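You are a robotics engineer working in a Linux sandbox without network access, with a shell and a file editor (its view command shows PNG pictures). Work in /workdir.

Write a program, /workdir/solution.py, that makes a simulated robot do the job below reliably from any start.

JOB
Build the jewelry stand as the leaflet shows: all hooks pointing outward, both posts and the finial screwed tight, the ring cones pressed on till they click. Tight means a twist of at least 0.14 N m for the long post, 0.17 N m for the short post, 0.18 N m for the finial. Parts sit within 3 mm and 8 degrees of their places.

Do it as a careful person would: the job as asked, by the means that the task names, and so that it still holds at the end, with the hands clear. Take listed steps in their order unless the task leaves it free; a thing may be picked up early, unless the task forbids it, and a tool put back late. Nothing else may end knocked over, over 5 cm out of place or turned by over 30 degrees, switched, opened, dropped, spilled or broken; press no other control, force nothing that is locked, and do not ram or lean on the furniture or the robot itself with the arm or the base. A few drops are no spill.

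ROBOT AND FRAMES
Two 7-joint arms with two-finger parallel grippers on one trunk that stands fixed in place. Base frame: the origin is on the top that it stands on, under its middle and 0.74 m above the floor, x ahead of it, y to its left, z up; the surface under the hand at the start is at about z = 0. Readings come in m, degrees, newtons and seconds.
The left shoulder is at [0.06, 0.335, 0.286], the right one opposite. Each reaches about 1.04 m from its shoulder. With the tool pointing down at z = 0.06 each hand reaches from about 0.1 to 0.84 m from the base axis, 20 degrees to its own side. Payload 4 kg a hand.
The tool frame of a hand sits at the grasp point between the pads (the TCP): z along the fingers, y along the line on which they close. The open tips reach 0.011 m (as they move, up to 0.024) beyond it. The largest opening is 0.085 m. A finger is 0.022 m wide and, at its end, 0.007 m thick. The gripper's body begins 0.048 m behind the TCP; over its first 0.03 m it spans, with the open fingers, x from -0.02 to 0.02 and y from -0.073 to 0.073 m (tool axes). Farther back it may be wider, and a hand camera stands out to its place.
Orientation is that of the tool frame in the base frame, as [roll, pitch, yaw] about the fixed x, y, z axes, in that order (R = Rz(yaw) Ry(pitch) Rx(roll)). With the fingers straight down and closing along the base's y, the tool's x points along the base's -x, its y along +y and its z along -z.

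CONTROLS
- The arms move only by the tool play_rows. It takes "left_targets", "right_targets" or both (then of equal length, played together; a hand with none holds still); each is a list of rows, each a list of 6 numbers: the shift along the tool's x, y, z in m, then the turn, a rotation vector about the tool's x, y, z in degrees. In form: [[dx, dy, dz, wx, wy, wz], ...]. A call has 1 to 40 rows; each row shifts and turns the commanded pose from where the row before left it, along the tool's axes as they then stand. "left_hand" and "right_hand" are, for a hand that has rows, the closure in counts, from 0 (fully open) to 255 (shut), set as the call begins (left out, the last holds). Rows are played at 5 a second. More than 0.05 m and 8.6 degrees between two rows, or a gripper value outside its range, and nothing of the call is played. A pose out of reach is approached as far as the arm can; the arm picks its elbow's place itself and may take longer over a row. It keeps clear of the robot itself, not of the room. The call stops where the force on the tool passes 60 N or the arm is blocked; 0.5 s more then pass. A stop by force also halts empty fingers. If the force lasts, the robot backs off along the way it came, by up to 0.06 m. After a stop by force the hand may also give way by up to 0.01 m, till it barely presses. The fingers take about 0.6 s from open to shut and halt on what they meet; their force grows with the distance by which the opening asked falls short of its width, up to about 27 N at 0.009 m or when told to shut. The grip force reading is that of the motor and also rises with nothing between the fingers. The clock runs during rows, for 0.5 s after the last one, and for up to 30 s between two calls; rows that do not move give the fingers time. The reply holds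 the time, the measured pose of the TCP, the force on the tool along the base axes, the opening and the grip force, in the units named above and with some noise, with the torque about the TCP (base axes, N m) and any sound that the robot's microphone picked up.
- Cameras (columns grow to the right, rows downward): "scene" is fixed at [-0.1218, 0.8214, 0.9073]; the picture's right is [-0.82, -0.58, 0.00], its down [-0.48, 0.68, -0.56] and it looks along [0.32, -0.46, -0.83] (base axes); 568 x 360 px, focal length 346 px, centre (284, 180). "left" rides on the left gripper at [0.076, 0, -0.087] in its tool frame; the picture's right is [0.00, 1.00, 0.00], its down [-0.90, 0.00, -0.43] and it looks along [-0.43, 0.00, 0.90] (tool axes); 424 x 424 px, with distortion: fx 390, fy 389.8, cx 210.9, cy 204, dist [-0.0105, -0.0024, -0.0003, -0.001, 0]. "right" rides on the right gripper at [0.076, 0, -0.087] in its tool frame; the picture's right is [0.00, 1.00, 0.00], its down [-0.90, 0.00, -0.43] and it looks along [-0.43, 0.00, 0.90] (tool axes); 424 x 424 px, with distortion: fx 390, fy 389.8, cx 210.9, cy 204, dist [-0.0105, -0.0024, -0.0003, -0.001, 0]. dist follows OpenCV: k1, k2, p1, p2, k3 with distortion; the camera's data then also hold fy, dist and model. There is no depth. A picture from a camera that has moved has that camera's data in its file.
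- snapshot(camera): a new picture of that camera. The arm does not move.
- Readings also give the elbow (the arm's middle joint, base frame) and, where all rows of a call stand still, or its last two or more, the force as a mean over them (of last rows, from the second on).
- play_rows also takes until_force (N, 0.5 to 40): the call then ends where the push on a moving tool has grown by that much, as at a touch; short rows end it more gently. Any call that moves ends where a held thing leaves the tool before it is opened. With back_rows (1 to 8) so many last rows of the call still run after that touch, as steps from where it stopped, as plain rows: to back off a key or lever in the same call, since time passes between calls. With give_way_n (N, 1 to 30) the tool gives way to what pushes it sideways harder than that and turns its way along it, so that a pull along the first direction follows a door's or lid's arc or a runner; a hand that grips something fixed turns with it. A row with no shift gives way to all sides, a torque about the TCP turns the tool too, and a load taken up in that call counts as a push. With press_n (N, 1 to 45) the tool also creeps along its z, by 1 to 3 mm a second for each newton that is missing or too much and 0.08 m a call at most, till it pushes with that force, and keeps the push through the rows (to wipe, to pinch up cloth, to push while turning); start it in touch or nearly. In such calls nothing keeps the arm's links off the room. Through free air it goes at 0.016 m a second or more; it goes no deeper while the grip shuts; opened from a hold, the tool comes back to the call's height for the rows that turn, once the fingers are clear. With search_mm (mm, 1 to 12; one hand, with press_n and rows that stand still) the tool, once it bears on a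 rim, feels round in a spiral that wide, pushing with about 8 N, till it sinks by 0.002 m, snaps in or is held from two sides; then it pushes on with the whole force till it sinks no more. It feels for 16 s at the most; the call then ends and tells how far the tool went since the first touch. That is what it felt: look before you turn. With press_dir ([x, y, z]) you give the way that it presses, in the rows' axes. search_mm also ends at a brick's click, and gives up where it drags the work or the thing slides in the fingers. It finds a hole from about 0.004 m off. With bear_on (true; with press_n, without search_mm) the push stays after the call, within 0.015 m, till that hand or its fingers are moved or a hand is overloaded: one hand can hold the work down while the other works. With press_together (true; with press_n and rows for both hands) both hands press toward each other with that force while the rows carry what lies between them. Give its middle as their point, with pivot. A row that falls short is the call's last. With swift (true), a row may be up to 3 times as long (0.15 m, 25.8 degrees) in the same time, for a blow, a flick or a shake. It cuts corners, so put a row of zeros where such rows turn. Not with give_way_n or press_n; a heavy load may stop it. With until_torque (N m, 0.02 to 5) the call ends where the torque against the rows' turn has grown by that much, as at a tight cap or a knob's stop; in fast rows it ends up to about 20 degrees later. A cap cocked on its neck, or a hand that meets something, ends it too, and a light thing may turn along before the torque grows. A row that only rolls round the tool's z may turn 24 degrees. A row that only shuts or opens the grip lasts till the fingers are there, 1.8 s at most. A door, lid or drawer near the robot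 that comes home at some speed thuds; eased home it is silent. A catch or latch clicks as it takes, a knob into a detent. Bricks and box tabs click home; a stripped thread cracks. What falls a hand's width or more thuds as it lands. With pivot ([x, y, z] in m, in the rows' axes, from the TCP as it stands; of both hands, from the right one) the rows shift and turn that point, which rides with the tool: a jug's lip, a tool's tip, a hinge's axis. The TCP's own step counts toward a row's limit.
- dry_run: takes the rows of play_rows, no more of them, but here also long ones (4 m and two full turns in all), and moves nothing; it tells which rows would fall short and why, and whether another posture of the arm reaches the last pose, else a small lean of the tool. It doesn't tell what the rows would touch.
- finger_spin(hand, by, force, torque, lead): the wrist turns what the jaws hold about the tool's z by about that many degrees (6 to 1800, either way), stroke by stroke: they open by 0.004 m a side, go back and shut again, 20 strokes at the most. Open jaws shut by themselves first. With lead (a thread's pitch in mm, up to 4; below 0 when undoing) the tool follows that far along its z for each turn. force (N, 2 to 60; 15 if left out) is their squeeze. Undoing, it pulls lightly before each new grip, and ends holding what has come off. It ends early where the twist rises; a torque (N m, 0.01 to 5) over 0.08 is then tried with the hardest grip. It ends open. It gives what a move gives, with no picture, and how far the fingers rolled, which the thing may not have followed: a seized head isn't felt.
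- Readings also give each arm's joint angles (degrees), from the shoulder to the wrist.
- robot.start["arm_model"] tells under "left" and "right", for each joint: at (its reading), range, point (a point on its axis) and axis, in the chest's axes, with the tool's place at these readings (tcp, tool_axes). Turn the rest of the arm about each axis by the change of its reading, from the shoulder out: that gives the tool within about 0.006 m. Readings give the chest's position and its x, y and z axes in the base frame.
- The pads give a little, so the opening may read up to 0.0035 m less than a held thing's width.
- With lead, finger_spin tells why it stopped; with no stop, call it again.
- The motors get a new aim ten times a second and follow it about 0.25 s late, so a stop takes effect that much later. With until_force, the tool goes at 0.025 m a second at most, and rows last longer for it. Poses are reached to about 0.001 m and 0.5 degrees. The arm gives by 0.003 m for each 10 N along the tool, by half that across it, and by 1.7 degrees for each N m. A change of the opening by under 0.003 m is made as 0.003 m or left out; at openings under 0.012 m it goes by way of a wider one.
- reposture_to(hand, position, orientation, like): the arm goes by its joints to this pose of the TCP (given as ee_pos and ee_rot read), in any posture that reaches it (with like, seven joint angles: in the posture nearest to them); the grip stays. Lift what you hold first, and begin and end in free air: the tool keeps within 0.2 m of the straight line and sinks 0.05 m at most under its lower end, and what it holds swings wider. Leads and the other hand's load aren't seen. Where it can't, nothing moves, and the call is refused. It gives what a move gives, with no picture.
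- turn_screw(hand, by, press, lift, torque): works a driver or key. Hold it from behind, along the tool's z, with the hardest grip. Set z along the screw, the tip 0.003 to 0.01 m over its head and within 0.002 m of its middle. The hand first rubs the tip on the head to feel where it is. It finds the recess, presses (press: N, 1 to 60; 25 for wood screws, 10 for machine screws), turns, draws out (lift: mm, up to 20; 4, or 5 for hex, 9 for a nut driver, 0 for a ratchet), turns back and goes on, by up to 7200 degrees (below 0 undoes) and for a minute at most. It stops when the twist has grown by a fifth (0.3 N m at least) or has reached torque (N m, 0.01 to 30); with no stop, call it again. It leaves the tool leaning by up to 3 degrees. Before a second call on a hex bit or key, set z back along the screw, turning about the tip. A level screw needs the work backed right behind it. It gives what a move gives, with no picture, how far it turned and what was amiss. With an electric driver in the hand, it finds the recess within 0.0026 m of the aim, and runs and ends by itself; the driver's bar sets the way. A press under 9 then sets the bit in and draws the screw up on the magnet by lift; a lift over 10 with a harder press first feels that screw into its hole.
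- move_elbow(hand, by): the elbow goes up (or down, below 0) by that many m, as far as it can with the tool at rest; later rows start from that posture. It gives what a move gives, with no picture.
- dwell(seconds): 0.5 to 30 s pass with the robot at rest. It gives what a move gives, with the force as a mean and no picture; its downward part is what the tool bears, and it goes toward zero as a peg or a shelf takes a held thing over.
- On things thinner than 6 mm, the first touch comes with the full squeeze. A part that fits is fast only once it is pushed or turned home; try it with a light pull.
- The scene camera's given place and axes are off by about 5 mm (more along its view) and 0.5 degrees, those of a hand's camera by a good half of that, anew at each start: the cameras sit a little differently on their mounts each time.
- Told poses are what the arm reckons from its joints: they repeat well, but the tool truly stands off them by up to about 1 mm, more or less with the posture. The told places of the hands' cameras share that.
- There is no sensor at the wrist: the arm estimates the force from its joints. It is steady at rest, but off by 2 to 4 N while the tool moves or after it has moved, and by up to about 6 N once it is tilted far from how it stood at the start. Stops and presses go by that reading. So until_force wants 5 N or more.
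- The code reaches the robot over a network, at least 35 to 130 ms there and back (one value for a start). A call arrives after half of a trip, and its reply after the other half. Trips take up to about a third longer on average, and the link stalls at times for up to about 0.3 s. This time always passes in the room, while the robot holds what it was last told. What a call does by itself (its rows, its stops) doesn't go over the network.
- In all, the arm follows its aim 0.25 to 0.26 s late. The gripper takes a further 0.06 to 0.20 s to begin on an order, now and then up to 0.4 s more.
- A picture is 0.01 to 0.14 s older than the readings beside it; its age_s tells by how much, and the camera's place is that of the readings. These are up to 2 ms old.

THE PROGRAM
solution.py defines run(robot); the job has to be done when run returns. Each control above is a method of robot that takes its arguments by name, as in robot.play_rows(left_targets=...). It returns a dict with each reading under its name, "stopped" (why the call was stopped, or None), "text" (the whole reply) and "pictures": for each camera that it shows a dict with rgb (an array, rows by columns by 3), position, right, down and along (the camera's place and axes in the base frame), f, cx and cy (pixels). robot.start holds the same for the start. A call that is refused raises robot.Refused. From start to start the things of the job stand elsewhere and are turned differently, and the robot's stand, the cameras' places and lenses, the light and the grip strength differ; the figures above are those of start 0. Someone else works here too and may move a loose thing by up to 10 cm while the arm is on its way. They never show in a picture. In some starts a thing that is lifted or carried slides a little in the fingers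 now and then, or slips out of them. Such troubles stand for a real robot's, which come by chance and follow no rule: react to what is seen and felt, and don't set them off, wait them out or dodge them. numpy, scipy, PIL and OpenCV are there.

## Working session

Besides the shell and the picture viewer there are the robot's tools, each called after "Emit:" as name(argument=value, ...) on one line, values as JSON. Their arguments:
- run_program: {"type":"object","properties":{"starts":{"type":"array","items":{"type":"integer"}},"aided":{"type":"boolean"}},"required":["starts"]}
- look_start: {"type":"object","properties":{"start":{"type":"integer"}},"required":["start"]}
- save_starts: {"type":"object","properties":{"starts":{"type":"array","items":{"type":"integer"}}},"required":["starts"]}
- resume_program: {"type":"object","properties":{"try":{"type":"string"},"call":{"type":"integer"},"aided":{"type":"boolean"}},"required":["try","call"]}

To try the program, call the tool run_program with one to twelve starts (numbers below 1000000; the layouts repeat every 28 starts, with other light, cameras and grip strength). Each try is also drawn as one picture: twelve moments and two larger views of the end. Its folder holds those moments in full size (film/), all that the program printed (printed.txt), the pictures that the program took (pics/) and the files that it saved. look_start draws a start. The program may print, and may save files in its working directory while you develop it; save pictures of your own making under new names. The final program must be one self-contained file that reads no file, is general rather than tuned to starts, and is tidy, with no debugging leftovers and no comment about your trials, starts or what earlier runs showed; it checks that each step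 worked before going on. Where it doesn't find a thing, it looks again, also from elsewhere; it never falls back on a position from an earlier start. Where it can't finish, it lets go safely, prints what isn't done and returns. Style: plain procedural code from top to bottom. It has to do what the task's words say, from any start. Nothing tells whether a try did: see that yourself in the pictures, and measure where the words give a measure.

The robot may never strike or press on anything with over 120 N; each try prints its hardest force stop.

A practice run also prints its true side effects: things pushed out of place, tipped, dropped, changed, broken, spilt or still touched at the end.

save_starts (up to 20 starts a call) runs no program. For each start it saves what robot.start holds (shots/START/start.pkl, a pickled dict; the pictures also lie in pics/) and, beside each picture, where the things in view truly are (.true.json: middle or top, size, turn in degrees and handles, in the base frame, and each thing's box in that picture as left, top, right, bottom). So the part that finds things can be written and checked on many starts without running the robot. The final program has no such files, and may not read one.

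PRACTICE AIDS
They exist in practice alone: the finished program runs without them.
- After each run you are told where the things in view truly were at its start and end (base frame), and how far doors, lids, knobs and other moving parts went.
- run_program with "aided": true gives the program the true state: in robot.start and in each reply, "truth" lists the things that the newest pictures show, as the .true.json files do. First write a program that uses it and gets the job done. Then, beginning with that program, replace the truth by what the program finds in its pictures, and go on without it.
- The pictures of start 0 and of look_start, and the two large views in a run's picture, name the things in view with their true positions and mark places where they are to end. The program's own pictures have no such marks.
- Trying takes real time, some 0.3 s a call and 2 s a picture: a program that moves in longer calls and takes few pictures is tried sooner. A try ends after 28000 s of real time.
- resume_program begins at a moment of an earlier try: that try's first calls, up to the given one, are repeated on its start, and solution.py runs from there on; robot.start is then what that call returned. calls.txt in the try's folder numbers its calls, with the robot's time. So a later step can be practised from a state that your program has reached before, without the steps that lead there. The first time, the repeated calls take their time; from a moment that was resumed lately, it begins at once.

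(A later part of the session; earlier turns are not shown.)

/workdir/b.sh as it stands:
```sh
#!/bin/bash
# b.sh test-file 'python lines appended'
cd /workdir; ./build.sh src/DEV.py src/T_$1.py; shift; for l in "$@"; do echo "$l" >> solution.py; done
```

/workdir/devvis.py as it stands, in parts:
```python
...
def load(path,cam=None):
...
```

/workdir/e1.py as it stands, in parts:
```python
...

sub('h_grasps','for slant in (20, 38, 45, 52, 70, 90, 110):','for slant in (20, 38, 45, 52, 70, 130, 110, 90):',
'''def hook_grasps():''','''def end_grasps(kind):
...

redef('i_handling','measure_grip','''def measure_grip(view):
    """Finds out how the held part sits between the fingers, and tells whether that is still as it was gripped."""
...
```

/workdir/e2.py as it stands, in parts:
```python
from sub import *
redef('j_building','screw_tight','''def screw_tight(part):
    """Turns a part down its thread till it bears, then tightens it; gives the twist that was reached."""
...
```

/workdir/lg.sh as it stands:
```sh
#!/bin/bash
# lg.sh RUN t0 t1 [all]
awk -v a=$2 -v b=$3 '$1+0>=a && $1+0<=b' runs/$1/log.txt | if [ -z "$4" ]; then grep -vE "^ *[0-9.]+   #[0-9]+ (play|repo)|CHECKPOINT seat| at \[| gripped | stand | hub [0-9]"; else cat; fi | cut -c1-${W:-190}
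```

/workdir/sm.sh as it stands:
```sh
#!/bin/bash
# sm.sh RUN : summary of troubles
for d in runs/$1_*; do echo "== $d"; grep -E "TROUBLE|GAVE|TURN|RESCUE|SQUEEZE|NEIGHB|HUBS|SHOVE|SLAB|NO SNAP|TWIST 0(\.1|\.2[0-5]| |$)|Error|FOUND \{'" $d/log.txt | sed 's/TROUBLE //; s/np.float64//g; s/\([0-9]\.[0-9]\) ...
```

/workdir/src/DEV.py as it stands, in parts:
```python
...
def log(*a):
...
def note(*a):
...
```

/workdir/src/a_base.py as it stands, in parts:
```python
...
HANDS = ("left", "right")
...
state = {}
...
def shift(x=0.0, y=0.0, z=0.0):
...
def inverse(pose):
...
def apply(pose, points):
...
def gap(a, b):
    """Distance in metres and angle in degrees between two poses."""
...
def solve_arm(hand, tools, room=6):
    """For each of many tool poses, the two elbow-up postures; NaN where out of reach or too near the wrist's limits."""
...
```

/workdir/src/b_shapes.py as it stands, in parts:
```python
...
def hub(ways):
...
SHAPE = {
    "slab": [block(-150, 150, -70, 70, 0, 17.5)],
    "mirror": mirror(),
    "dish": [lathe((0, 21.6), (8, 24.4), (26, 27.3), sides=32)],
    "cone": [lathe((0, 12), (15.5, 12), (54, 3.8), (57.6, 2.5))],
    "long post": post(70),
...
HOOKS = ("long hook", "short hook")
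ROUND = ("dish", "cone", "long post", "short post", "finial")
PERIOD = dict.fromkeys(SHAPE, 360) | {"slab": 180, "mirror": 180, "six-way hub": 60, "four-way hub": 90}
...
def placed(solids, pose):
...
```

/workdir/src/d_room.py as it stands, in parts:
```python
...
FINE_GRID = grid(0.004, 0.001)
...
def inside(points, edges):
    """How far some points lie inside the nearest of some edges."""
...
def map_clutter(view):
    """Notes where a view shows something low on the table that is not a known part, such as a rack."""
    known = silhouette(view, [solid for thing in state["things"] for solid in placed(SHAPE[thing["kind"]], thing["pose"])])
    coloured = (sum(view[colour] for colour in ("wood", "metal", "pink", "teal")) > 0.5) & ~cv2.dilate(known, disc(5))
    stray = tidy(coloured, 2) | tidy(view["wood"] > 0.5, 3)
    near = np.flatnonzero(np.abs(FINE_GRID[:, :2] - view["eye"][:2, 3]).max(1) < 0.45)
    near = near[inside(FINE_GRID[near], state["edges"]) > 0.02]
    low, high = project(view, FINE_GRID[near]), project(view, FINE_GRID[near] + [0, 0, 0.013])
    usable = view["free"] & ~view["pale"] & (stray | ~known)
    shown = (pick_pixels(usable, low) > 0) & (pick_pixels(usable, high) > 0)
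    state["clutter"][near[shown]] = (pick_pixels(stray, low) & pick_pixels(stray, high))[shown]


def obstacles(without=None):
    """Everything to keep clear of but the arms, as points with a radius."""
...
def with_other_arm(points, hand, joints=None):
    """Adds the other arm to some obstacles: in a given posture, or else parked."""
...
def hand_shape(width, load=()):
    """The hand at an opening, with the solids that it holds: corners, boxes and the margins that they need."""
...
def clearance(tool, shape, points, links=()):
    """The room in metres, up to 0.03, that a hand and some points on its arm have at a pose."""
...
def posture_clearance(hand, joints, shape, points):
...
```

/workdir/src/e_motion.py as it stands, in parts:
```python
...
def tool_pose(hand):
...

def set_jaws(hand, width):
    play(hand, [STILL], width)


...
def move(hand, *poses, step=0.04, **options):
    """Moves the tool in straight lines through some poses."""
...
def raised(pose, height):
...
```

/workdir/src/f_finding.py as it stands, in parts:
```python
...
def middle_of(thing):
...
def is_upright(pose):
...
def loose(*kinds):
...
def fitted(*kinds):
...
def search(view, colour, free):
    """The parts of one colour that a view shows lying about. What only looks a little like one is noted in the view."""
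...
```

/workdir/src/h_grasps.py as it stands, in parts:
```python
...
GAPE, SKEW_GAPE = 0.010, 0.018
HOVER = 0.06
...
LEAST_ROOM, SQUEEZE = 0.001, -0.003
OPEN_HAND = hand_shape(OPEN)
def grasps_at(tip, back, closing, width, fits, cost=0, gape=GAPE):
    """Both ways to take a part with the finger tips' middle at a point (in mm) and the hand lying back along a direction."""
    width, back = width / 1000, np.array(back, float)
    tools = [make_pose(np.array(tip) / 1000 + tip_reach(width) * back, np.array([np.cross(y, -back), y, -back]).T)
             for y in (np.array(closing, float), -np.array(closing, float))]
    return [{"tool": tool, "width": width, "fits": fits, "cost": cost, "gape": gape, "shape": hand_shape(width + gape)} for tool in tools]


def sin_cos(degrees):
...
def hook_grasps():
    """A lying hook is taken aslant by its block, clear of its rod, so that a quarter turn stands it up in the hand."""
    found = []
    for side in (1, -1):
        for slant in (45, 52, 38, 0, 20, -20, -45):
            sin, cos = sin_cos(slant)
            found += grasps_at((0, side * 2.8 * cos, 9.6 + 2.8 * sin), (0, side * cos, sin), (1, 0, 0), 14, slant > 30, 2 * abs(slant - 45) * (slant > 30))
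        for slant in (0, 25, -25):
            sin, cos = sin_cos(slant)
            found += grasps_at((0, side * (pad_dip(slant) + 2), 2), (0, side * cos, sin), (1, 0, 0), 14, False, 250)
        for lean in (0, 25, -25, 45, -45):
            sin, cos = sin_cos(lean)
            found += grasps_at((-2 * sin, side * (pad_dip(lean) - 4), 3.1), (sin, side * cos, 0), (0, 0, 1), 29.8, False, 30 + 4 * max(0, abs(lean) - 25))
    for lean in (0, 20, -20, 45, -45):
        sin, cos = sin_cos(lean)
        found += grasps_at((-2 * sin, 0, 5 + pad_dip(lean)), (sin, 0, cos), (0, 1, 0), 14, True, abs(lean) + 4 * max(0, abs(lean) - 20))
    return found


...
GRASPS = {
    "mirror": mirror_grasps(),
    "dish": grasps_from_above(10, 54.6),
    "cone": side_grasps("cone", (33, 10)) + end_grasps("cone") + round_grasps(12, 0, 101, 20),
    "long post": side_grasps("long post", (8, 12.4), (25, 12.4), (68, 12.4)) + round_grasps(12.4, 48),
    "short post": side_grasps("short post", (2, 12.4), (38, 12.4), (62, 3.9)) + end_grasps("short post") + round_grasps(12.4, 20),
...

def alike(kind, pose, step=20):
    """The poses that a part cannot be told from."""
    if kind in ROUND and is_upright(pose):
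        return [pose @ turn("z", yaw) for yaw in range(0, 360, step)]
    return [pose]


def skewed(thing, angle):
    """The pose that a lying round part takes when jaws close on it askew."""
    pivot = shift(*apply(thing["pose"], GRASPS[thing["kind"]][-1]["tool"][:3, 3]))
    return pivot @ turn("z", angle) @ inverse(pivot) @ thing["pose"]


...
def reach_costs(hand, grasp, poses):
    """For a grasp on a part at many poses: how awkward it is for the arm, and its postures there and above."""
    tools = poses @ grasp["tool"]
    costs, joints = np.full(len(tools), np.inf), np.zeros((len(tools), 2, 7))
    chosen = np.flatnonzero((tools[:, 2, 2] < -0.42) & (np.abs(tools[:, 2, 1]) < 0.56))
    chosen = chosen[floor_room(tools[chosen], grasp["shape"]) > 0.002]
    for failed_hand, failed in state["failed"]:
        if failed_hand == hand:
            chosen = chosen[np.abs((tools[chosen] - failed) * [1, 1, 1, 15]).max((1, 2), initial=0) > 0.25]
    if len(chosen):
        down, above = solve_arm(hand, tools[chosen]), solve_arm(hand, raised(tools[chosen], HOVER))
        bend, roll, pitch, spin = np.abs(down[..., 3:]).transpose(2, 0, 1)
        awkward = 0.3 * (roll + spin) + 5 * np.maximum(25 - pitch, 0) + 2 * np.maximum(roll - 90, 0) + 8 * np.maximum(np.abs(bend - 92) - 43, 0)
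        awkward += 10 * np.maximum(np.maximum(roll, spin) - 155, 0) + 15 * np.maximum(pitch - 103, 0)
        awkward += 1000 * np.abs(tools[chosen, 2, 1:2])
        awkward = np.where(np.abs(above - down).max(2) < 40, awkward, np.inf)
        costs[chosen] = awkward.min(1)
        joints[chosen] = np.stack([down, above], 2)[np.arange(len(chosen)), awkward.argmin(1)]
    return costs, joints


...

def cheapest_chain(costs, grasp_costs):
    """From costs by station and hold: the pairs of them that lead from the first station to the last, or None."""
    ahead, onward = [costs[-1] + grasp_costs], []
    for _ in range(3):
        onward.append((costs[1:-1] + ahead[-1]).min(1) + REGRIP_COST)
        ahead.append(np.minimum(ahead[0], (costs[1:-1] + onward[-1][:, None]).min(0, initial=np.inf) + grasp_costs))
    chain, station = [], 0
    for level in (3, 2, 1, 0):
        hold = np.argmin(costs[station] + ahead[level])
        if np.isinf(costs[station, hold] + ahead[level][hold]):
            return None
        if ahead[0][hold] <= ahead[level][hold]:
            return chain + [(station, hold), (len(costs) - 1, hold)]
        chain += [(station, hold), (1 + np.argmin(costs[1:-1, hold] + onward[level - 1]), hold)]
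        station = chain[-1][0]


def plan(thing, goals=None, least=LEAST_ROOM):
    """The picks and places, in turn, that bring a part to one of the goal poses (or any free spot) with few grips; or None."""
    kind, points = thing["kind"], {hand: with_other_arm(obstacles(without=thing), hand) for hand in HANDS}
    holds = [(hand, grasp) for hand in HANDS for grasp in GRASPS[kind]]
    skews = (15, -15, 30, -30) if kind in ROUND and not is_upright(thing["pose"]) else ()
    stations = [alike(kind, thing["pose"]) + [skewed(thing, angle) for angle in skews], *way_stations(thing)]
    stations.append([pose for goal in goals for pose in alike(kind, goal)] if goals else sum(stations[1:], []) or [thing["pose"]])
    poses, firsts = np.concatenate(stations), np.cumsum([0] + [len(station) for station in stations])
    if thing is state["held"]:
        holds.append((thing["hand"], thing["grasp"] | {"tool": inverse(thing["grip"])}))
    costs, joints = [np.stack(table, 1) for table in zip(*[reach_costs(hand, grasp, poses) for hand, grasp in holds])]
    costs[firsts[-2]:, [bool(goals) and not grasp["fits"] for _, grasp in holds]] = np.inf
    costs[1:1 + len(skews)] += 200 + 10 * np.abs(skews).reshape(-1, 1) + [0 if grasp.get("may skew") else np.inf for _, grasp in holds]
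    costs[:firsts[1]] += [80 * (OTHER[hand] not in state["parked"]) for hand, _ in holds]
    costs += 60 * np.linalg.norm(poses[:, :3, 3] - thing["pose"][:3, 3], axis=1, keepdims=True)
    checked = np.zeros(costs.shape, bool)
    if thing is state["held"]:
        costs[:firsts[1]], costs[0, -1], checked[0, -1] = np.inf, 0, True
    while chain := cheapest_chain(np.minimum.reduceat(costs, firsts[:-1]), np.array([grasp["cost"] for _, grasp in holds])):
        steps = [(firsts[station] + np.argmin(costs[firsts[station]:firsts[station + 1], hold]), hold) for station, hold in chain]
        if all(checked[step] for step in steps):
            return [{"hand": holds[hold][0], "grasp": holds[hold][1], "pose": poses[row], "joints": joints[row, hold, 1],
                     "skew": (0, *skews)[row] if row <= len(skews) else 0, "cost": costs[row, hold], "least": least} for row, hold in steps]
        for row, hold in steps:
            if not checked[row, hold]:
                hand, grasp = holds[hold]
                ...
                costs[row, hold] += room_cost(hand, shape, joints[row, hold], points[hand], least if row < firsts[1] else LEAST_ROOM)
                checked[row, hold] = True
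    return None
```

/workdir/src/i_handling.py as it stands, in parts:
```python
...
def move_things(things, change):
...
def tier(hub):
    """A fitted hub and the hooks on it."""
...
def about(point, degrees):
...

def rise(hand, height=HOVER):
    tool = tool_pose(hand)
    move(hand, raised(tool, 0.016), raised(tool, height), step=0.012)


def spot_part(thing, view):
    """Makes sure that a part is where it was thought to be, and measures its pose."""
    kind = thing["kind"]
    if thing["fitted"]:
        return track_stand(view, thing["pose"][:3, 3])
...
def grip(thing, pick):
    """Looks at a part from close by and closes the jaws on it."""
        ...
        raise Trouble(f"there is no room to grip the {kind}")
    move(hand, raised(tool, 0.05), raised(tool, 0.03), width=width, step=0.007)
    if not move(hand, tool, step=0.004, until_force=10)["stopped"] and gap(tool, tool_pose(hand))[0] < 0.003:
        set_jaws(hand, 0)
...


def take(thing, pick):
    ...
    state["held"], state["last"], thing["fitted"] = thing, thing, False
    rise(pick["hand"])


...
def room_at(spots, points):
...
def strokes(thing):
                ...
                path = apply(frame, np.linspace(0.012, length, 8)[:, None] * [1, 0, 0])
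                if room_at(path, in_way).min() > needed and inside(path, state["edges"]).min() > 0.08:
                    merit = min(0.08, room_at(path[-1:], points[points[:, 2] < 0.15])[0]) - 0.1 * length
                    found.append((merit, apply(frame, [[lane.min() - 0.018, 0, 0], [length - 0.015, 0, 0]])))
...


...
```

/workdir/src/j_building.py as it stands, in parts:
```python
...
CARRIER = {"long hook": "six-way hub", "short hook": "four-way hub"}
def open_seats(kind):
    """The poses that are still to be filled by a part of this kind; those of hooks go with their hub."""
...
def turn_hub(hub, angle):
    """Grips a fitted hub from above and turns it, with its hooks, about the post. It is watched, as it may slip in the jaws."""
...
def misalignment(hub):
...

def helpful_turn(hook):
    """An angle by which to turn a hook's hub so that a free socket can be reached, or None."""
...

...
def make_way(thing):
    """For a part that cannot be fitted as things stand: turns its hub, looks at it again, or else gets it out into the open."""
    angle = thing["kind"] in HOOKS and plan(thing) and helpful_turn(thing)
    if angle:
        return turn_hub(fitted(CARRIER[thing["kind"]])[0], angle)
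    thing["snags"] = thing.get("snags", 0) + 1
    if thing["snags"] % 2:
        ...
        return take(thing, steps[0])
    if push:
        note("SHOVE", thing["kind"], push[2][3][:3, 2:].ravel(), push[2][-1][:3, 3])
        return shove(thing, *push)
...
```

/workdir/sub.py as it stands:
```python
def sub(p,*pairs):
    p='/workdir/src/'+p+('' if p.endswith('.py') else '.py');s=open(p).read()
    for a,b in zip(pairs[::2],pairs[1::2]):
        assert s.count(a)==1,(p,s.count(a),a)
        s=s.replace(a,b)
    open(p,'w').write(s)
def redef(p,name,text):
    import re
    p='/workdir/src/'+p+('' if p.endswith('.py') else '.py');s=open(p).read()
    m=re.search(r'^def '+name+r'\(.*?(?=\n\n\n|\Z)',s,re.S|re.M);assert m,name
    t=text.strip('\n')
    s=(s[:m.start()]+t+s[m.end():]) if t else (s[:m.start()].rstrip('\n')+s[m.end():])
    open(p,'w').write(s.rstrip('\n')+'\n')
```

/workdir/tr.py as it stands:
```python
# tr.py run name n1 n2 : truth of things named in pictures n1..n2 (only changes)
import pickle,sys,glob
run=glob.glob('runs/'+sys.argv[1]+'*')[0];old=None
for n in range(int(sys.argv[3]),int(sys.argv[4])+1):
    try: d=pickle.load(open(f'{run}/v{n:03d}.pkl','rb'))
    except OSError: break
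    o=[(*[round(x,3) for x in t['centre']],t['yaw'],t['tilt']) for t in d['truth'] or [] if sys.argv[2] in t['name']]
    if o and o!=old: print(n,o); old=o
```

View /workdir/tmp/a.png

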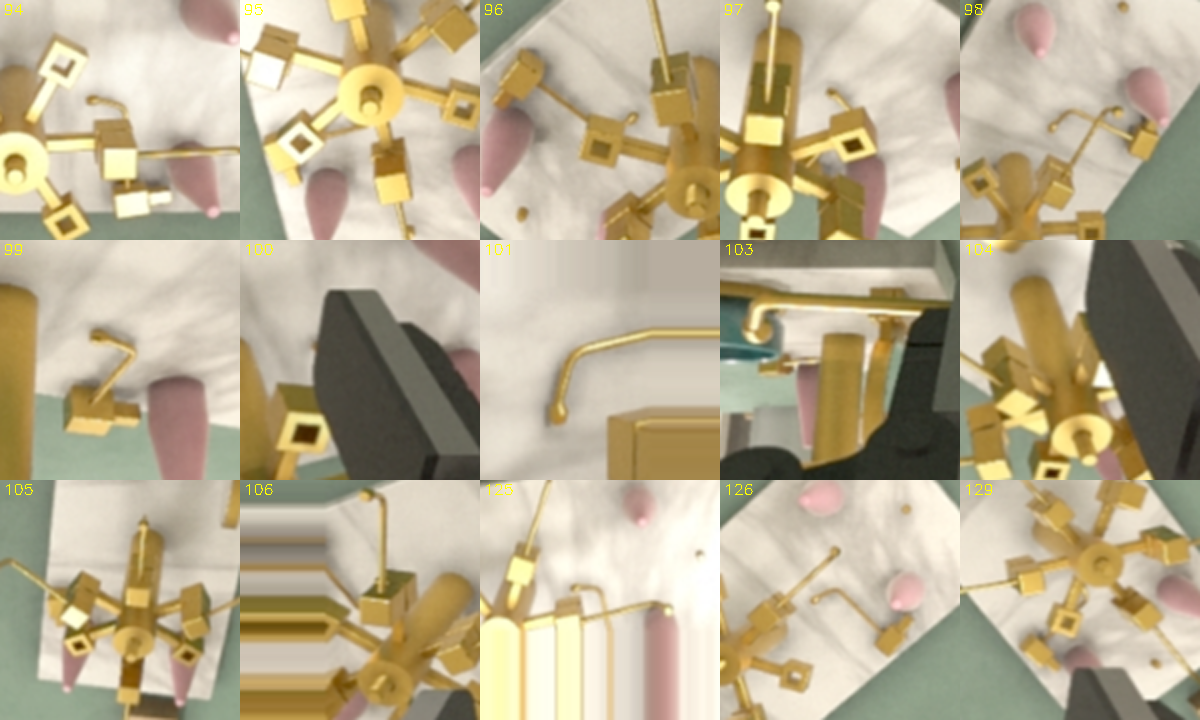

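```bash
cd /workdir && cat > t52.py <<'EOF'
import re,glob,pickle,numpy as np
rows=[]
for d in sorted(glob.glob('runs/0[12]*_start*')):
    try: L=open(d+'/log.txt').read().split('\n')
    except OSError: continue
    cs=sorted(glob.glob(d+'/c*.pkl'))
    if not cs: continue
    try: slab=pickle.load(open(cs[-1],'rb'))[0]['slab']['pose']
    except Exception: continue
    pick=None;hand='l'
    for i,l in enumerate(L):
        m=re.search(r"play_r (\w) \{'hand': 255\} (\[.*?\])",l)
        if m: hand,pick,t0=m[1],np.array(eval(m[2])),float(l.split()[0])
        if 'DROP' in l and pick is not None:
            m=re.search(('left' if hand=='l' else 'right')+r"_ee_pos: (\[.*?\])",l)
            if not m: continue
            p=np.array(eval(m[1]));loc=(p-slab[:3,3])@slab[:3,:3]
            rows.append((d[5:],L[i+1].split('the ')[1][:10],round(float(l.split()[0])-t0),round(np.linalg.norm((p-pick)[:2]),2),round(p[2],2),'OVER' if abs(loc[0])<.17 and abs(loc[1])<.09 else ''))
print(len(rows),'drops in',len(glob.glob('runs/02[1-7]_start*')),'runs');print([r for r in rows if r[5]]);print(np.percentile([r[2] for r in rows],[10,50,90,100]),np.percentile([r[3] for r in rows],[10,50,90,100]))
import collections;print(collections.Counter(r[1] for r in rows))
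EOF
python t52.py | sed 's/np.float64//g'
```

```text
Traceback (most recent call last):
  File "/workdir/t52.py", line 18, in <module>
    rows.append((d[5:],L[i+1].split('the ')[1][:10],round(float(l.split()[0])-t0),round(np.linalg.norm((p-pick)[:2]),2),round(p[2],2),'OVER' if abs(loc[0])<.17 and abs(loc[1])<.09 else ''))
                       ~~~~~~~~~~~~~~~~~~~~^^^
IndexError: list index out of range
```

```bash
cd /workdir && sed -i "s/L\[i+1\].split('the ')\[1\]\[:10\]/(L[i+1]+'the ?').split('the ')[1][:10]/" t52.py; python t52.py | sed 's/np.float64//g'
```

```text
42 drops in 44 runs
[('016_start2', 'long hook ', 10, (0.44), (0.16), 'OVER'), ('023_start2', 'finial sli', 30, (0.28), (0.21), 'OVER')]
[ 3.   4.5 12.  30. ] [0.    0.    0.438 0.79 ]
Counter({'long hook ': 17, 'short hook': 7, 'finial sli': 4, 'long post ': 3, 'short post': 3, 'cone slipp': 2, 'four-way h': 2, 'dish slipp': 1, 'mirror sli': 1, '?': 1, 'six-way hu': 1})
```

```bash
cd /workdir && cp -r src src_028 && cat > e8.py <<'EOF'
from sub import *
sub('h_grasps',
'''"gape": gape, "shape": hand_shape(width + gape)} for tool in tools]''','''"gape": gape, "shape": hand_shape(width + gape),
             "may skew": False, "lengthwise": False} for tool in tools]''',
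'''        for slant in (45, 52, 38, 0, 20, -20, -45):
            sin, cos = sin_cos(slant)
            found += grasps_at((0, side * 2.8 * cos, 9.6 + 2.8 * sin), (0, side * cos, sin), (1, 0, 0), 14, slant > 30, 2 * abs(slant - 45) * (slant > 30))
''','''        for slant in (45, 52, 38, 0, 20, -20, -45, 58, -58):
            sin, cos = sin_cos(slant)
            cost = 2 * abs(slant - 45) * (slant > 30) + 300 * (abs(slant) > 55)
            found += grasps_at((0, side * 2.8 * cos, 9.6 + 2.8 * sin), (0, side * cos, sin), (1, 0, 0), 14, 30 < slant < 55, cost)
''',
'''        for lean in (0, 25, -25, 45, -45):
            sin, cos = sin_cos(lean)
            found += grasps_at((-2 * sin, side''','''        for lean in (0, 25, -25, 45, -45, 58, -58):
            sin, cos = sin_cos(lean)
            found += grasps_at((-2 * sin, side''',
'''def alike(kind, pose, step=20):''','''def backed(tools, grasp, height=HOVER):
    """The way to and from a grasp: straight up or, to get under the stand's hooks, along the fingers."""
    return tools @ shift(z=-1.7 * height) if grasp["lengthwise"] else raised(tools, height)


def alike(kind, pose, step=20):''',
'''    """The pose that a lying round part takes when jaws close on it askew."""
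    pivot = shift(*apply(thing["pose"], GRASPS[thing["kind"]][-1]["tool"][:3, 3]))
''','''    """The pose that a lying part takes when jaws close on it askew."""
    pivot = shift(*(middle_of(thing) if thing["kind"] in HOOKS else apply(thing["pose"], GRASPS[thing["kind"]][-1]["tool"][:3, 3])))
''',
'''solve_arm(hand, raised(tools[chosen], HOVER))''','''solve_arm(hand, backed(tools[chosen], grasp))''',
'''    holds = [(hand, grasp) for hand in HANDS for grasp in GRASPS[kind]]
    skews = (15, -15, 30, -30) if kind in ROUND and not is_upright(thing["pose"]) else ()
''','''    holds = [(hand, grasp) for hand in HANDS for grasp in GRASPS[kind]]
    if least == SQUEEZE:
        holds += [(hand, grasp | {"lengthwise": True, "cost": grasp["cost"] + 300, "may skew": grasp["may skew"] or kind in HOOKS, "fits": False})
                  for hand, grasp in holds]
    skews = (15, -15, 30, -30) if kind in ROUND + HOOKS and not is_upright(thing["pose"]) else ()
''',
'''thing["grasp"] | {"tool": inverse(thing["grip"])}''','''thing["grasp"] | {"tool": inverse(thing["grip"]), "lengthwise": False}''',
'''grasp.get("may skew")''','''grasp["may skew"]''',
'''                checked[row, hold] = True
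''','''                if grasp["lengthwise"] and not can_draw_out(kind, poses[row], grasp, shape, points[hand]):
                    costs[row, hold] = np.inf
                checked[row, hold] = True
''',
'''def cheapest_chain(''','''def can_draw_out(kind, pose, grasp, shape, points):
    loaded = hand_shape(grasp["width"], placed(SHAPE[kind], inverse(grasp["tool"])))
    return all(clearance(backed(pose @ grasp["tool"], grasp, height), solids, points) > 0
               for height in np.linspace(0.006, HOVER, 8) for solids in (shape, loaded))


def cheapest_chain(''')
sub('i_handling',
'''def rise(hand, height=HOVER):
    tool = tool_pose(hand)
    move(hand, raised(tool, 0.016), raised(tool, height), step=0.012)
''','''def rise(hand, height=HOVER):
    tool = tool_pose(hand)
    move(hand, raised(tool, 0.016), raised(tool, height), step=0.012)


def back_out(pick):
    tool = tool_pose(pick["hand"])
    move(pick["hand"], backed(tool, pick["grasp"], 0.016), backed(tool, pick["grasp"]), step=0.012)
''',
'''    move(hand, raised(tool, 0.05), raised(tool, 0.03), width=width, step=0.007)
''','''    if grasp["lengthwise"]:
        set_jaws(hand, width)
    move(hand, backed(tool, grasp, 0.05), backed(tool, grasp, 0.03), width=width, step=0.007)
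''',
'''        set_jaws(hand, width)
        rise(hand)
''','''        set_jaws(hand, width)
        back_out(pick)
''',
'''    rise(pick["hand"])
''','''    back_out(pick)
''',
'''                if room_at(path, in_way).min() > needed and inside(path, state["edges"]).min() > 0.08:
''','''                from_post = np.linalg.norm([middle_of(thing)[:2], path[-1, :2]] - state["slab"]["pose"][:2, 3], axis=1)
                if room_at(path, in_way).min() > needed and inside(path, state["edges"]).min() > 0.08 and from_post[1] > min(from_post[0], 0.13):
''')
EOF
python e8.py; sed -i 's/^                if state\["held"\] or COUNT.*/                break/; /STEPS.remove/d' src/T_a.py
./lg.sh 028_start12 1309 1730 | grep CHECK | awk '{printf "%s:%s ",$1,$NF}'; cat > t53.py <<'EOF'
exec(open('tt.py').read())
for c in sys.argv[2:]:
    load(f'runs/{sys.argv[1]}/c{int(c):04d}.pkl')
    for t in loose('long hook'):
        t0=time.time();s=plan(t,least=SQUEEZE)
        print(c,middle_of(t),round(t['match'],2),s and [(x['hand'],x['skew'],round(x['cost']),x['grasp']['lengthwise'],x['grasp']['width'],(x['pose']@x['grasp']['tool'])[:3,2].round(2)) for x in s],round(time.time()-t0,1))
EOF
```

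```text
1309.9:561 1325.7:567 1367.7:581 1450.7:614 1450.7:614 1487.8:634 1505.1:636 1523.0:637 1532.7:640 1629.3:674 1629.3:674 1636.3:676 1647.9:680 1656.1:682 1705.9:689 1715.4:693 1724.4:695 
```

```bash
cd /workdir && python t53.py 028_start12 634 682 693 695; ./lg.sh 028_start12 1505 1524 all | sed 's/reposture_to was.*//'
```

```text
634 [0.2388 0.2814 0.025 ] 0.73 None 3.9
682 [0.2334 0.2906 0.025 ] 0.77 None 3.5
693 [0.272  0.3173 0.025 ] 0.9 None 3.2
695 [0.2735 0.3167 0.025 ] 0.86 None 3.3
 1505.1   #635 repost r  [0.2301, 0.3198, 0.2154] F [0.4, -1.1, -0.6] w 0.0851 3.0 
 1505.1   #636 picture 148 right
 1505.1 TROUBLE there was no way to fit a long hook
 1505.1 CHECKPOINT long hook 636
 1505.1 SHOVE long hook [ 0.366   0.2525  0.2113  0.3113 -0.9063  0.0467] [0.1963 0.2641 0.0467]
 1523.0   #637 play_r r {'hand': 255} [0.23, 0.3198, 0.2152] F [0.3, -1.2, -0.5] w 0.0  
 1523.0 TROUBLE the right arm finds no clear way
 1523.0 CHECKPOINT long hook 637
```

```bash
cd /workdir && cat > t54.py <<'EOF'
exec(open('tt.py').read())
for c in sys.argv[2:]:
    load(f'runs/{sys.argv[1]}/c{int(c):04d}.pkl')
    t=loose('long hook')[0];print(c,middle_of(t),t['pose'][:3,0],t['pose'][:3,2], 'post',state['slab']['pose'][:2,3])
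    for h in HANDS:
      pts=with_other_arm(obstacles(without=t),h);out=[]
      for i,g in enumerate(GRASPS['long hook']):
        g=g|{'lengthwise':True};sk=(0,15,-15,30,-30);poses=np.array([skewed(t,a) for a in sk])
        cst,j=reach_costs(h,g,poses)
        for k in np.flatnonzero(np.isfinite(cst)):
            sh=hand_shape(g['width']+GAPE+SKEW_GAPE) if k else g['shape'];ld=hand_shape(g["width"], placed(SHAPE['long hook'], inverse(g["tool"])))
            out.append((round(1000*posture_clearance(h,j[k,0],sh,pts)),round(1000*posture_clearance(h,j[k,1],OPEN_HAND,pts)),*[round(1000*min(clearance(backed(poses[k]@g['tool'],g,d),s,pts) for d in np.linspace(.006,.06,8))) for s in (sh,ld)],i,sk[k],(poses[k]@g['tool'])[:3,2].round(1).tolist()))
      print(h,len(out),sorted(out,key=lambda o:-min(o[:4]))[:5])
EOF
python t54.py 028_start12 634 682 693
```

```text
634 [0.2388 0.2814 0.025 ] [ 0. -0.  1.] [ 0.5004 -0.8658 -0.0001] post [0.2905 0.3505]
left 63 [(-5, 30, -4, -5, 30, 30, [0.4, 0.6, -0.7]), (-5, 30, -4, -5, 31, 30, [0.4, 0.6, -0.7]), (-5, 30, -4, -5, 98, 30, [0.4, 0.6, -0.7]), (-5, 30, -4, -5, 99, 30, [0.4, 0.6, -0.7]), (-6, 26, -2, -6, 88, -30, [-0.0, 0.6, -0.8])]
right 85 [(-5, -2, -3, -2, 30, 0, [0.6, 0.4, -0.7]), (-5, 14, -3, -5, 30, 15, [0.5, 0.5, -0.7]), (-5, 30, -4, -5, 30, 30, [0.4, 0.6, -0.7]), (-5, -2, -3, -2, 31, 0, [0.6, 0.4, -0.7]), (-5, 14, -3, -5, 31, 15, [0.5, 0.5, -0.7])]
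682 [0.2334 0.2906 0.025 ] [ 0.9861  0.166  -0.0006] [-0.166   0.9861 -0.0001] post [0.2905 0.3505]
left 57 [(-5, 30, -5, -5, 54, -30, [0.3, 0.8, -0.5]), (-6, 30, -5, -5, 50, -30, [0.2, 0.7, -0.7]), (-6, 30, -5, -5, 51, -30, [0.2, 0.7, -0.7]), (-7, 15, -4, -7, 50, 15, [-0.3, 0.6, -0.7]), (-7, 15, -4, -7, 51, 15, [-0.3, 0.6, -0.7])]
right 91 [(-5, 30, -5, -5, 54, -30, [0.3, 0.8, -0.5]), (-5, 19, -4, -5, 66, 30, [0.3, 0.3, -0.9]), (-5, 19, -4, -5, 67, 30, [0.3, 0.3, -0.9]), (-5, 19, -3, -5, 70, 30, [0.5, 0.4, -0.7]), (-5, 19, -3, -5, 71, 30, [0.5, 0.4, -0.7])]
693 [0.272  0.3173 0.025 ] [ 0.9431  0.3325 -0.0001] [-0.3325  0.9431 -0.    ] post [0.2905 0.3505]
left 72 [(-9, 17, -3, -7, 50, -30, [0.1, 0.7, -0.7]), (-9, 17, -3, -7, 51, -30, [0.1, 0.7, -0.7]), (-11, 24, -9, -9, 50, 15, [-0.4, 0.6, -0.7]), (-11, 24, -9, -9, 51, 15, [-0.4, 0.6, -0.7]), (-11, 26, -8, -12, 50, -15, [-0.1, 0.7, -0.7])]
right 88 [(-6, 22, -2, -3, 66, 15, [0.3, 0.2, -0.9]), (-6, 22, -2, -3, 67, 15, [0.3, 0.2, -0.9]), (-9, 17, -3, -7, 50, -30, [0.1, 0.7, -0.7]), (-9, 17, -3, -7, 51, -30, [0.1, 0.7, -0.7]), (-11, 24, -9, -9, 50, 15, [-0.4, 0.6, -0.7])]
```

```bash
cd /workdir && cat > t55.py <<'EOF'
exec(open('tt.py').read())
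for c in sys.argv[2:]:
    load(f'runs/{sys.argv[1]}/c{int(c):04d}.pkl')
    t=loose('long hook')[0];hub=fitted('six-way hub')[0];parts=tier(hub)
    cl=FINE_GRID[state['clutter']];print('clutter near',(np.linalg.norm(cl-middle_of(t),axis=1)<0.07).sum(),[(x['kind'],middle_of(x).round(2)) for x in loose() if np.linalg.norm(middle_of(x)-middle_of(t))<.15])
    if os.environ.get('NC'): state['clutter'][:]=False
    for a in range(-60,90,30):
        ch=about(hub['pose'][:3,3],a);move_things(parts,ch);s=plan(t,least=SQUEEZE);move_things(parts,inverse(ch))
        print(c,a,s and [(x['hand'],x['skew'],round(x['cost']),x['grasp']['lengthwise'],x['grasp']['width'],(x['pose']@x['grasp']['tool'])[:3,2].round(2)) for x in s[:1]])
EOF
NC=1 python t55.py 028_start12 682 693
```

```text
clutter near 11 [('long hook', array([0.23, 0.29, 0.02]))]
682 -60 None
682 -30 None
682 0 None
682 30 [('right', 0, 924, False, 0.014, array([-0.06,  0.34, -0.94]))]
682 60 [('right', 0, 924, False, 0.014, array([-0.06,  0.34, -0.94]))]
clutter near 49 [('long hook', array([0.27, 0.32, 0.02]))]
693 -60 None
693 -30 None
693 0 None
693 30 None
693 60 [('left', -15, 842, True, 0.014, array([-0.03,  0.42, -0.91]))]
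```

```bash
cd /workdir && cat > e8.py <<'EOF'
from sub import *
redef('j_building','helpful_turn','''def helpful_turn(hub, planner):
    """An angle by which to turn a hub so that a plan can be made, or None."""
    parts, period = tier(hub), PERIOD[hub["kind"]]
    for angle in sorted(misalignment(hub) + np.arange(-180, 180, period / 2), key=abs)[1:]:
        change = about(hub["pose"][:3, 3], angle)
        move_things(parts, change)
        steps = planner()
        move_things(parts, inverse(change))
        if steps and plan(hub, [change @ hub["pose"]]):
            return angle
    return None
''')
sub('j_building','''    angle = thing["kind"] in HOOKS and plan(thing) and helpful_turn(thing)
    if angle:
        return turn_hub(fitted(CARRIER[thing["kind"]])[0], angle)
''','''    hub = thing["kind"] in HOOKS and fitted(CARRIER[thing["kind"]])[0]
    angle = hub and plan(thing) and helpful_turn(hub, lambda: plan(thing, open_seats(thing["kind"])))
    if angle:
        return turn_hub(hub, angle)
''','''    if push:
        note("SHOVE"''','''    angle = hub and not steps and gap(hub["pose"], thing["pose"])[0] < 0.17 and helpful_turn(hub, lambda: plan(thing, least=SQUEEZE))
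    if angle:
        return turn_hub(hub, angle)
    if push:
        note("SHOVE"''')
sub('d_room','''    near = near[inside(FINE_GRID[near], state["edges"]) > 0.02]
''','''    on_slab = (np.abs(apply(inverse(state["slab"]["pose"]), FINE_GRID[near])[:, :2]) < [0.15, 0.07]).all(1)
    near = near[(inside(FINE_GRID[near], state["edges"]) > 0.02) & ~on_slab]
''')
EOF
python e8.py; ./b.sh a 'RESUME="/workdir/runs/028_start12/c0682.pkl"'
```

```text
2136 solution.py
```

Emit:
resume_program(try="028_start12", call=682, aided=true)

```text
start 12: the program ran to its end; ended at 3175 s after 483 calls; force stops 0; side effects: none; picture: runs/029_start12/film.png
truly, at the start (base frame, m): marble slab middle [0.29, 0.35, 0.016], turned -90.0 degrees; earring dish middle [0.172, 0.479, 0.013], turned 76.0 degrees; two-sided mirror middle [0.3, 0.571, 0.041], turned -123.0 degrees; six-way hub middle [0.452, 0.518, 0.013], turned 92.0 degrees; long hook middle [0.503, 0.007, 0.007], turned 152.0 degrees; long hook middle [0.237, -0.009, 0.007], turned -131.0 degrees; long hook middle [0.399, 0.105, 0.007], turned -17.0 degrees; long hook middle [0.154, 0.387, 0.007], turned -155.0 degrees; long hook middle [0.078, -0.009, 0.007], turned 91.0 degrees; long hook middle [0.453, -0.072, 0.007], turned -1.0 degrees; four-way hub middle [0.113, 0.682, 0.013], turned -129.0 degrees; short hook middle [0.152, 0.823, 0.007], turned -142.0 degrees; short hook middle [0.416, 0.76, 0.007], turned 127.0 degrees; short hook middle [0.349, 0.768, 0.007], turned 83.0 degrees; ring cone middle [0.407, 0.267, 0.008], turned -113.0 degrees; ring cone middle [0.079, 0.181, 0.008], turned -114.0 degrees
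truly, at the end (base frame, m): marble slab middle [0.29, 0.351, 0.016], turned -90.0 degrees; earring dish middle [0.262, 0.459, 0.031], turned 47.0 degrees; two-sided mirror middle [0.336, 0.45, 0.059], turned -90.0 degrees; six-way hub middle [0.29, 0.351, 0.101], turned 29.0 degrees; long hook middle [0.232, 0.319, 0.108], turned -153.0 degrees; long hook middle [0.288, 0.285, 0.108], turned -91.0 degrees; long hook middle [0.347, 0.383, 0.108], turned 29.0 degrees; long hook middle [0.347, 0.317, 0.106], turned -31.0 degrees; long hook middle [0.233, 0.385, 0.108], turned 149.0 degrees; long hook middle [0.291, 0.417, 0.108], turned 89.0 degrees; four-way hub middle [0.29, 0.351, 0.167], turned 175.0 degrees; short hook middle [0.284, 0.295, 0.174], turned -96.0 degrees; short hook middle [0.295, 0.406, 0.174], turned 84.0 degrees; short hook middle [0.234, 0.356, 0.174], turned 175.0 degrees; short hook middle [0.345, 0.346, 0.174], turned -5.0 degrees; ring cone middle [0.33, 0.261, 0.047], turned -59.0 degrees
[] 3175 2108
```

```bash
cd /workdir && W=2500 ./sm.sh 029; grep -E "ALIGN|HUBS" runs/029_start12/log.txt; python tr.py 029_start12 "four-way" 170 400 | tail -5
```

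```text
== runs/029_start12
1656 TURN 27.5 | 1692 there was no way to fit a long hook | 1696 SQUEEZE long hook 1112.1 | 1729 there is no room to grip long hook | 1739 there was no way to fit a long hook | 1812 a long hook was missing | 1839 long hook does not look as expected | 1849 there was no way to fit a long hook | 1849 SQUEEZE long hook 353.1 | 1869 there was no way to fit a long hook | 1986 a long hook has left its seat | 1991 there was no way to fit a long hook | 1991 TURN -90.2 | 2048 there was no way to fit a long hook | 2115 a long hook was missing | 2134 there was no way to fit a long hook | 2154 TURN -29.6 | 2199 there was no way to fit a long hook | 2204 SQUEEZE long hook 1164.3 | 2248 there was no way to fit a long hook | 2282 long hook slipped out of fingers | 2369 TURN 30.5 | 2673 short hook sits badly in fingers | 2814 short hook was not gripped well | 2825 short hook is not where it was | 2856 short hook slipped out of fingers | 2897 TURN 3.0 | 3170 HUBS [(-1.5), (3.0)] | 

 2369.3 ALIGN 30.5544
 2391.8 ALIGN 0.059
 2897.4 ALIGN 3.0461
 2915.9 ALIGN 0.2007
 3170.9 HUBS [np.float64(-1.5136730498210014), np.float64(3.0375324272183946)]
263 [(0.29, 0.351, 0.167, -179.0, 0)]
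272 [(0.29, 0.35, 0.167, -179.0, 0)]
275 [(0.29, 0.351, 0.167, -179.0, 0)]
276 [(0.29, 0.351, 0.167, -176.0, 0)]
283 [(0.29, 0.351, 0.167, 175.0, 0)]
```

```bash
cd /workdir && cat > t56.py <<'EOF'
# final truth of each run
import glob,pickle,sys,numpy as np
def wrap(d,p): return (d+p/2)%p-p/2
for d in sorted(sum([glob.glob(f'runs/{a}_*') for a in sys.argv[1:]],[])):
    T={}
    for f in sorted(glob.glob(d+'/v*.pkl'))[-6:]:
        for t in pickle.load(open(f,'rb'))['truth'] or []: T[t['name']]=t
    try: print(d[5:],wrap(T['six-way hub']['yaw']-T['marble slab']['yaw'],60),wrap(T['four-way hub']['yaw']-T['marble slab']['yaw'],90),end=' | ')
    except KeyError: pass
EOF
python t56.py 026 027 029; echo; ./lg.sh 029_start12 1869 1990 | grep -v "CHECKP" | awk '/picture/{printf "p%s ",$4;next}{print}' | cut -c1-160 | head -30;  python tr.py 029_start12 "long hook" 185 215 | cut -c1-260; ./lg.sh 029_start12 2950 3175 all | grep -E "finger|hub|grip" | cut -c1-220
```

```text
026_start10 2.0 -4.0 | 026_start11 2.0 -1.0 | 026_start12 1.0 -39.0 | 026_start13 2.0 -3.0 | 026_start14 0.0 -6.0 | 026_start2 2.0 -3.0 | 026_start4 1.0 -2.0 | 026_start8 1.0 -1.0 | 027_start12 0.0 -1.0 | 027_start15 2.0 -3.0 | 027_start16 -1.0 -1.0 | 027_start17 2.0 -3.0 | 027_start18 1.0 0.0 | 027_start19 -1.0 0.0 | 027_start20 1.0 2.0 | 027_start21 -1.0 -4.0 | 029_start12 -1.0 -5.0 | 
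 1869.4 TROUBLE there was no way to fit a long hook
p190  1887.9 grip long hook 0.8071 [ 0.0001 -0.0001  0.0009] 2.5242
 1894.1 PLAN long hook [('l', [38], 0, 16, [0.44, 0.55]), ('l', [38], 0, 388, [0.56, -0.02]), ('r', [78], 0, 37, [0.56, -0.02]), ('r', [78], 0, 68, [0.27, 0.32]
p191  1908.0 spot long hook 0.6569 1.0 [0.4427 0.5536 0.0069]
p192  1932.0 grip long hook 0.7778 [-0.0006 -0.0003  0.0003] 2.2128
 1939.6 PLAN long hook [('l', [76], 0, 36, [0.56, -0.02]), ('l', [76], 0, 130, [0.27, 0.32])]
p193  1948.4 spot long hook 0.8438 1.0 [ 0.5625 -0.0192  0.0121]
p194  1958.9 grip long hook 0.8343 [0. 0. 0.] 0.9235
p195  1970.3 sits long hook 0.8142 0.6159 stuck 0.8158 [0.     0.0006 0.0014] 1.301
p196  1973.3 sits long hook 0.8198 0.8087 stuck 0.9035 [-0.0002  0.0002  0.0025] 2.607
 1973.3 sits long hook 0.8132 0.6372 stuck 0.9111 [0.0013 0.0003 0.0016] 6.4728
 1973.3 sits long hook 0.9844 0.4746 stuck 0.863 [-0.0002 -0.0005  0.0067] 1.0683
 1973.3 sits long hook 0.934 0.7903 stuck 0.9167 [0.0002 0.0005 0.0021] 2.5562
 1973.3 sits long hook 0.0385 0.7559 stuck 0.18 [-0.0001  0.0055  0.0066] 32.5762
 1973.3 sits long hook 0.8714 0.6176 stuck 0.9242 [0.0003 0.0004 0.0016] 0.8723
p197  1978.8 sits long hook 0.0745 0.735 stuck 0.157 [-0.0005 -0.0045  0.0081] 28.4206
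p198  1986.3 sits long hook 0.0 0.8037 stuck 0.12 [-0.     -0.0013  0.0048] 15.4513
 1986.3 TROUBLE a long hook has left its seat
185 [(0.324, 0.294, 0.106, -60.0, 5), (0.258, 0.293, 0.023, 9.0, 90), (0.256, 0.409, 0.106, 121.0, 4), (0.323, 0.409, 0.106, 60.0, 5), (0.386, 0.437, 0.015, -91.0, 173), (0.223, 0.351, 0.106, 180.0, 4)]
190 [(0.324, 0.294, 0.106, -60.0, 5), (0.258, 0.293, 0.023, 9.0, 90), (0.256, 0.409, 0.106, 121.0, 4), (0.323, 0.409, 0.106, 60.0, 5), (0.466, 0.559, 0.061, 0.0, 96), (0.223, 0.351, 0.106, 180.0, 4)]
191 [(0.324, 0.294, 0.106, -60.0, 5), (0.258, 0.293, 0.023, 9.0, 90), (0.256, 0.409, 0.106, 121.0, 4), (0.323, 0.409, 0.106, 60.0, 5), (0.467, 0.558, 0.005, -1.0, 90), (0.223, 0.351, 0.106, 180.0, 4)]
192 [(0.324, 0.294, 0.106, -60.0, 5), (0.258, 0.293, 0.023, 9.0, 90), (0.256, 0.409, 0.106, 121.0, 4), (0.323, 0.409, 0.106, 60.0, 5), (0.542, -0.032, 0.067, -148.0, 22), (0.223, 0.351, 0.106, 180.0, 4)]
193 [(0.324, 0.294, 0.106, -60.0, 5), (0.258, 0.293, 0.023, 9.0, 90), (0.256, 0.409, 0.106, 121.0, 4), (0.323, 0.409, 0.106, 60.0, 5), (0.54, -0.033, 0.009, -150.0, 20), (0.223, 0.351, 0.106, 180.0, 4)]
194 [(0.324, 0.294, 0.106, -60.0, 5), (0.258, 0.293, 0.023, 9.0, 90), (0.256, 0.409, 0.106, 121.0, 4), (0.323, 0.409, 0.106, 60.0, 5), (0.256, 0.295, 0.167, -120.0, 1), (0.223, 0.351, 0.106, 180.0, 4)]
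195 [(0.324, 0.294, 0.106, -60.0, 5), (0.258, 0.293, 0.023, 9.0, 90), (0.256, 0.409, 0.106, 121.0, 4), (0.323, 0.409, 0.106, 60.0, 5), (0.257, 0.294, 0.108, -120.0, 0), (0.223, 0.352, 0.106, 180.0, 4)]
201 [(0.324, 0.294, 0.106, -60.0, 5), (0.258, 0.293, 0.023, 9.0, 90), (0.256, 0.409, 0.106, 121.0, 4), (0.323, 0.409, 0.106, 60.0, 5), (0.257, 0.294, 0.108, -120.0, 0), (0.223, 0.352, 0.106, 180.0, 5)]
202 [(0.228, 0.327, 0.107, -160.0, 3), (0.258, 0.293, 0.023, 9.0, 90), (0.351, 0.375, 0.108, 20.0, 0), (0.341, 0.31, 0.108, -40.0, 0), (0.238, 0.392, 0.106, 139.0, 3), (0.299, 0.417, 0.106, 81.0, 3)]
203 [(0.232, 0.318, 0.106, -152.0, 3), (0.258, 0.293, 0.023, 9.0, 90), (0.347, 0.384, 0.108, 28.0, 0), (0.347, 0.318, 0.108, -32.0, 0), (0.233, 0.385, 0.106, 147.0, 3), (0.29, 0.418, 0.107, 89.0, 3)]
204 [(0.232, 0.318, 0.107, -152.0, 3), (0.258, 0.293, 0.023, 9.0, 90), (0.348, 0.384, 0.107, 28.0, 2), (0.347, 0.318, 0.107, -32.0, 3), (0.233, 0.385, 0.107, 147.0, 2), (0.29, 0.418, 0.107, 89.0, 3)]
 2959.7 gripped 0.0268 0.0266 [0.0003 0.     0.    ]
 2964.8 hub 0.7491 0.7994 [ 0.0001 -0.0005  0.    ] -0.1476
 2964.8 hub 0.714 0.7959 [-0.0004  0.0001  0.    ] 0.0469
 2964.8 grip finial 0.8778 [ 0.0002 -0.0001  0.0001] 0.1832
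 3041.2   #1156 finger l {'by': 1100, 'torque': 0.1, 'lead': 1.25} [0.291, 0.3506, 0.2101] F [1.8, -0.8, -0.2] w 0.0412  ['fingers rolled: 920.0', 'strokes: 6']
 3113.8   #1157 finger l {'by': 1100, 'torque': 0.1, 'lead': 1.25} [0.2904, 0.3503, 0.2066] F [2.7, -0.4, -1.6] w 0.0409  ['fingers rolled: 900.0', 'strokes: 6']
 3153.0   #1158 finger l {'by': 1100, 'torque': 0.1, 'lead': 1.25} [0.2904, 0.351, 0.2051] F [2.5, -1.3, 0.4] w 0.0412  ['fingers rolled: 321.0', 'strokes: 4', 'stopped: the twist at the wri
 3164.9   #1159 finger l {'by': 60, 'torque': 0.26} [0.2904, 0.3509, 0.205] F [3.3, -1.6, 0.2] w 0.0409  ['fingers rolled: 2.0', 'strokes: 2', 'stopped: the twist at the wrist rose to the to
 3167.8 hub 0.6717 1.0 [0.0008 0.0003 0.0001] -8.6888
 3167.8 hub 0.6735 1.0 [-0.0011  0.0001  0.    ] 2.8007
 3170.9 hub 0.7208 1.0 [0.0002 0.0004 0.    ] 0.2697
 3170.9 hub 0.7129 1.0 [ 0.0002 -0.0006 -0.    ] -0.6178
```

```bash
cd /workdir && sed -i 's/^DRAG = .*/DRAG = {"six-way hub": 0.5, "four-way hub": 6}/' src/j_building.py && ./b.sh a
```

```text
2136 solution.py
```

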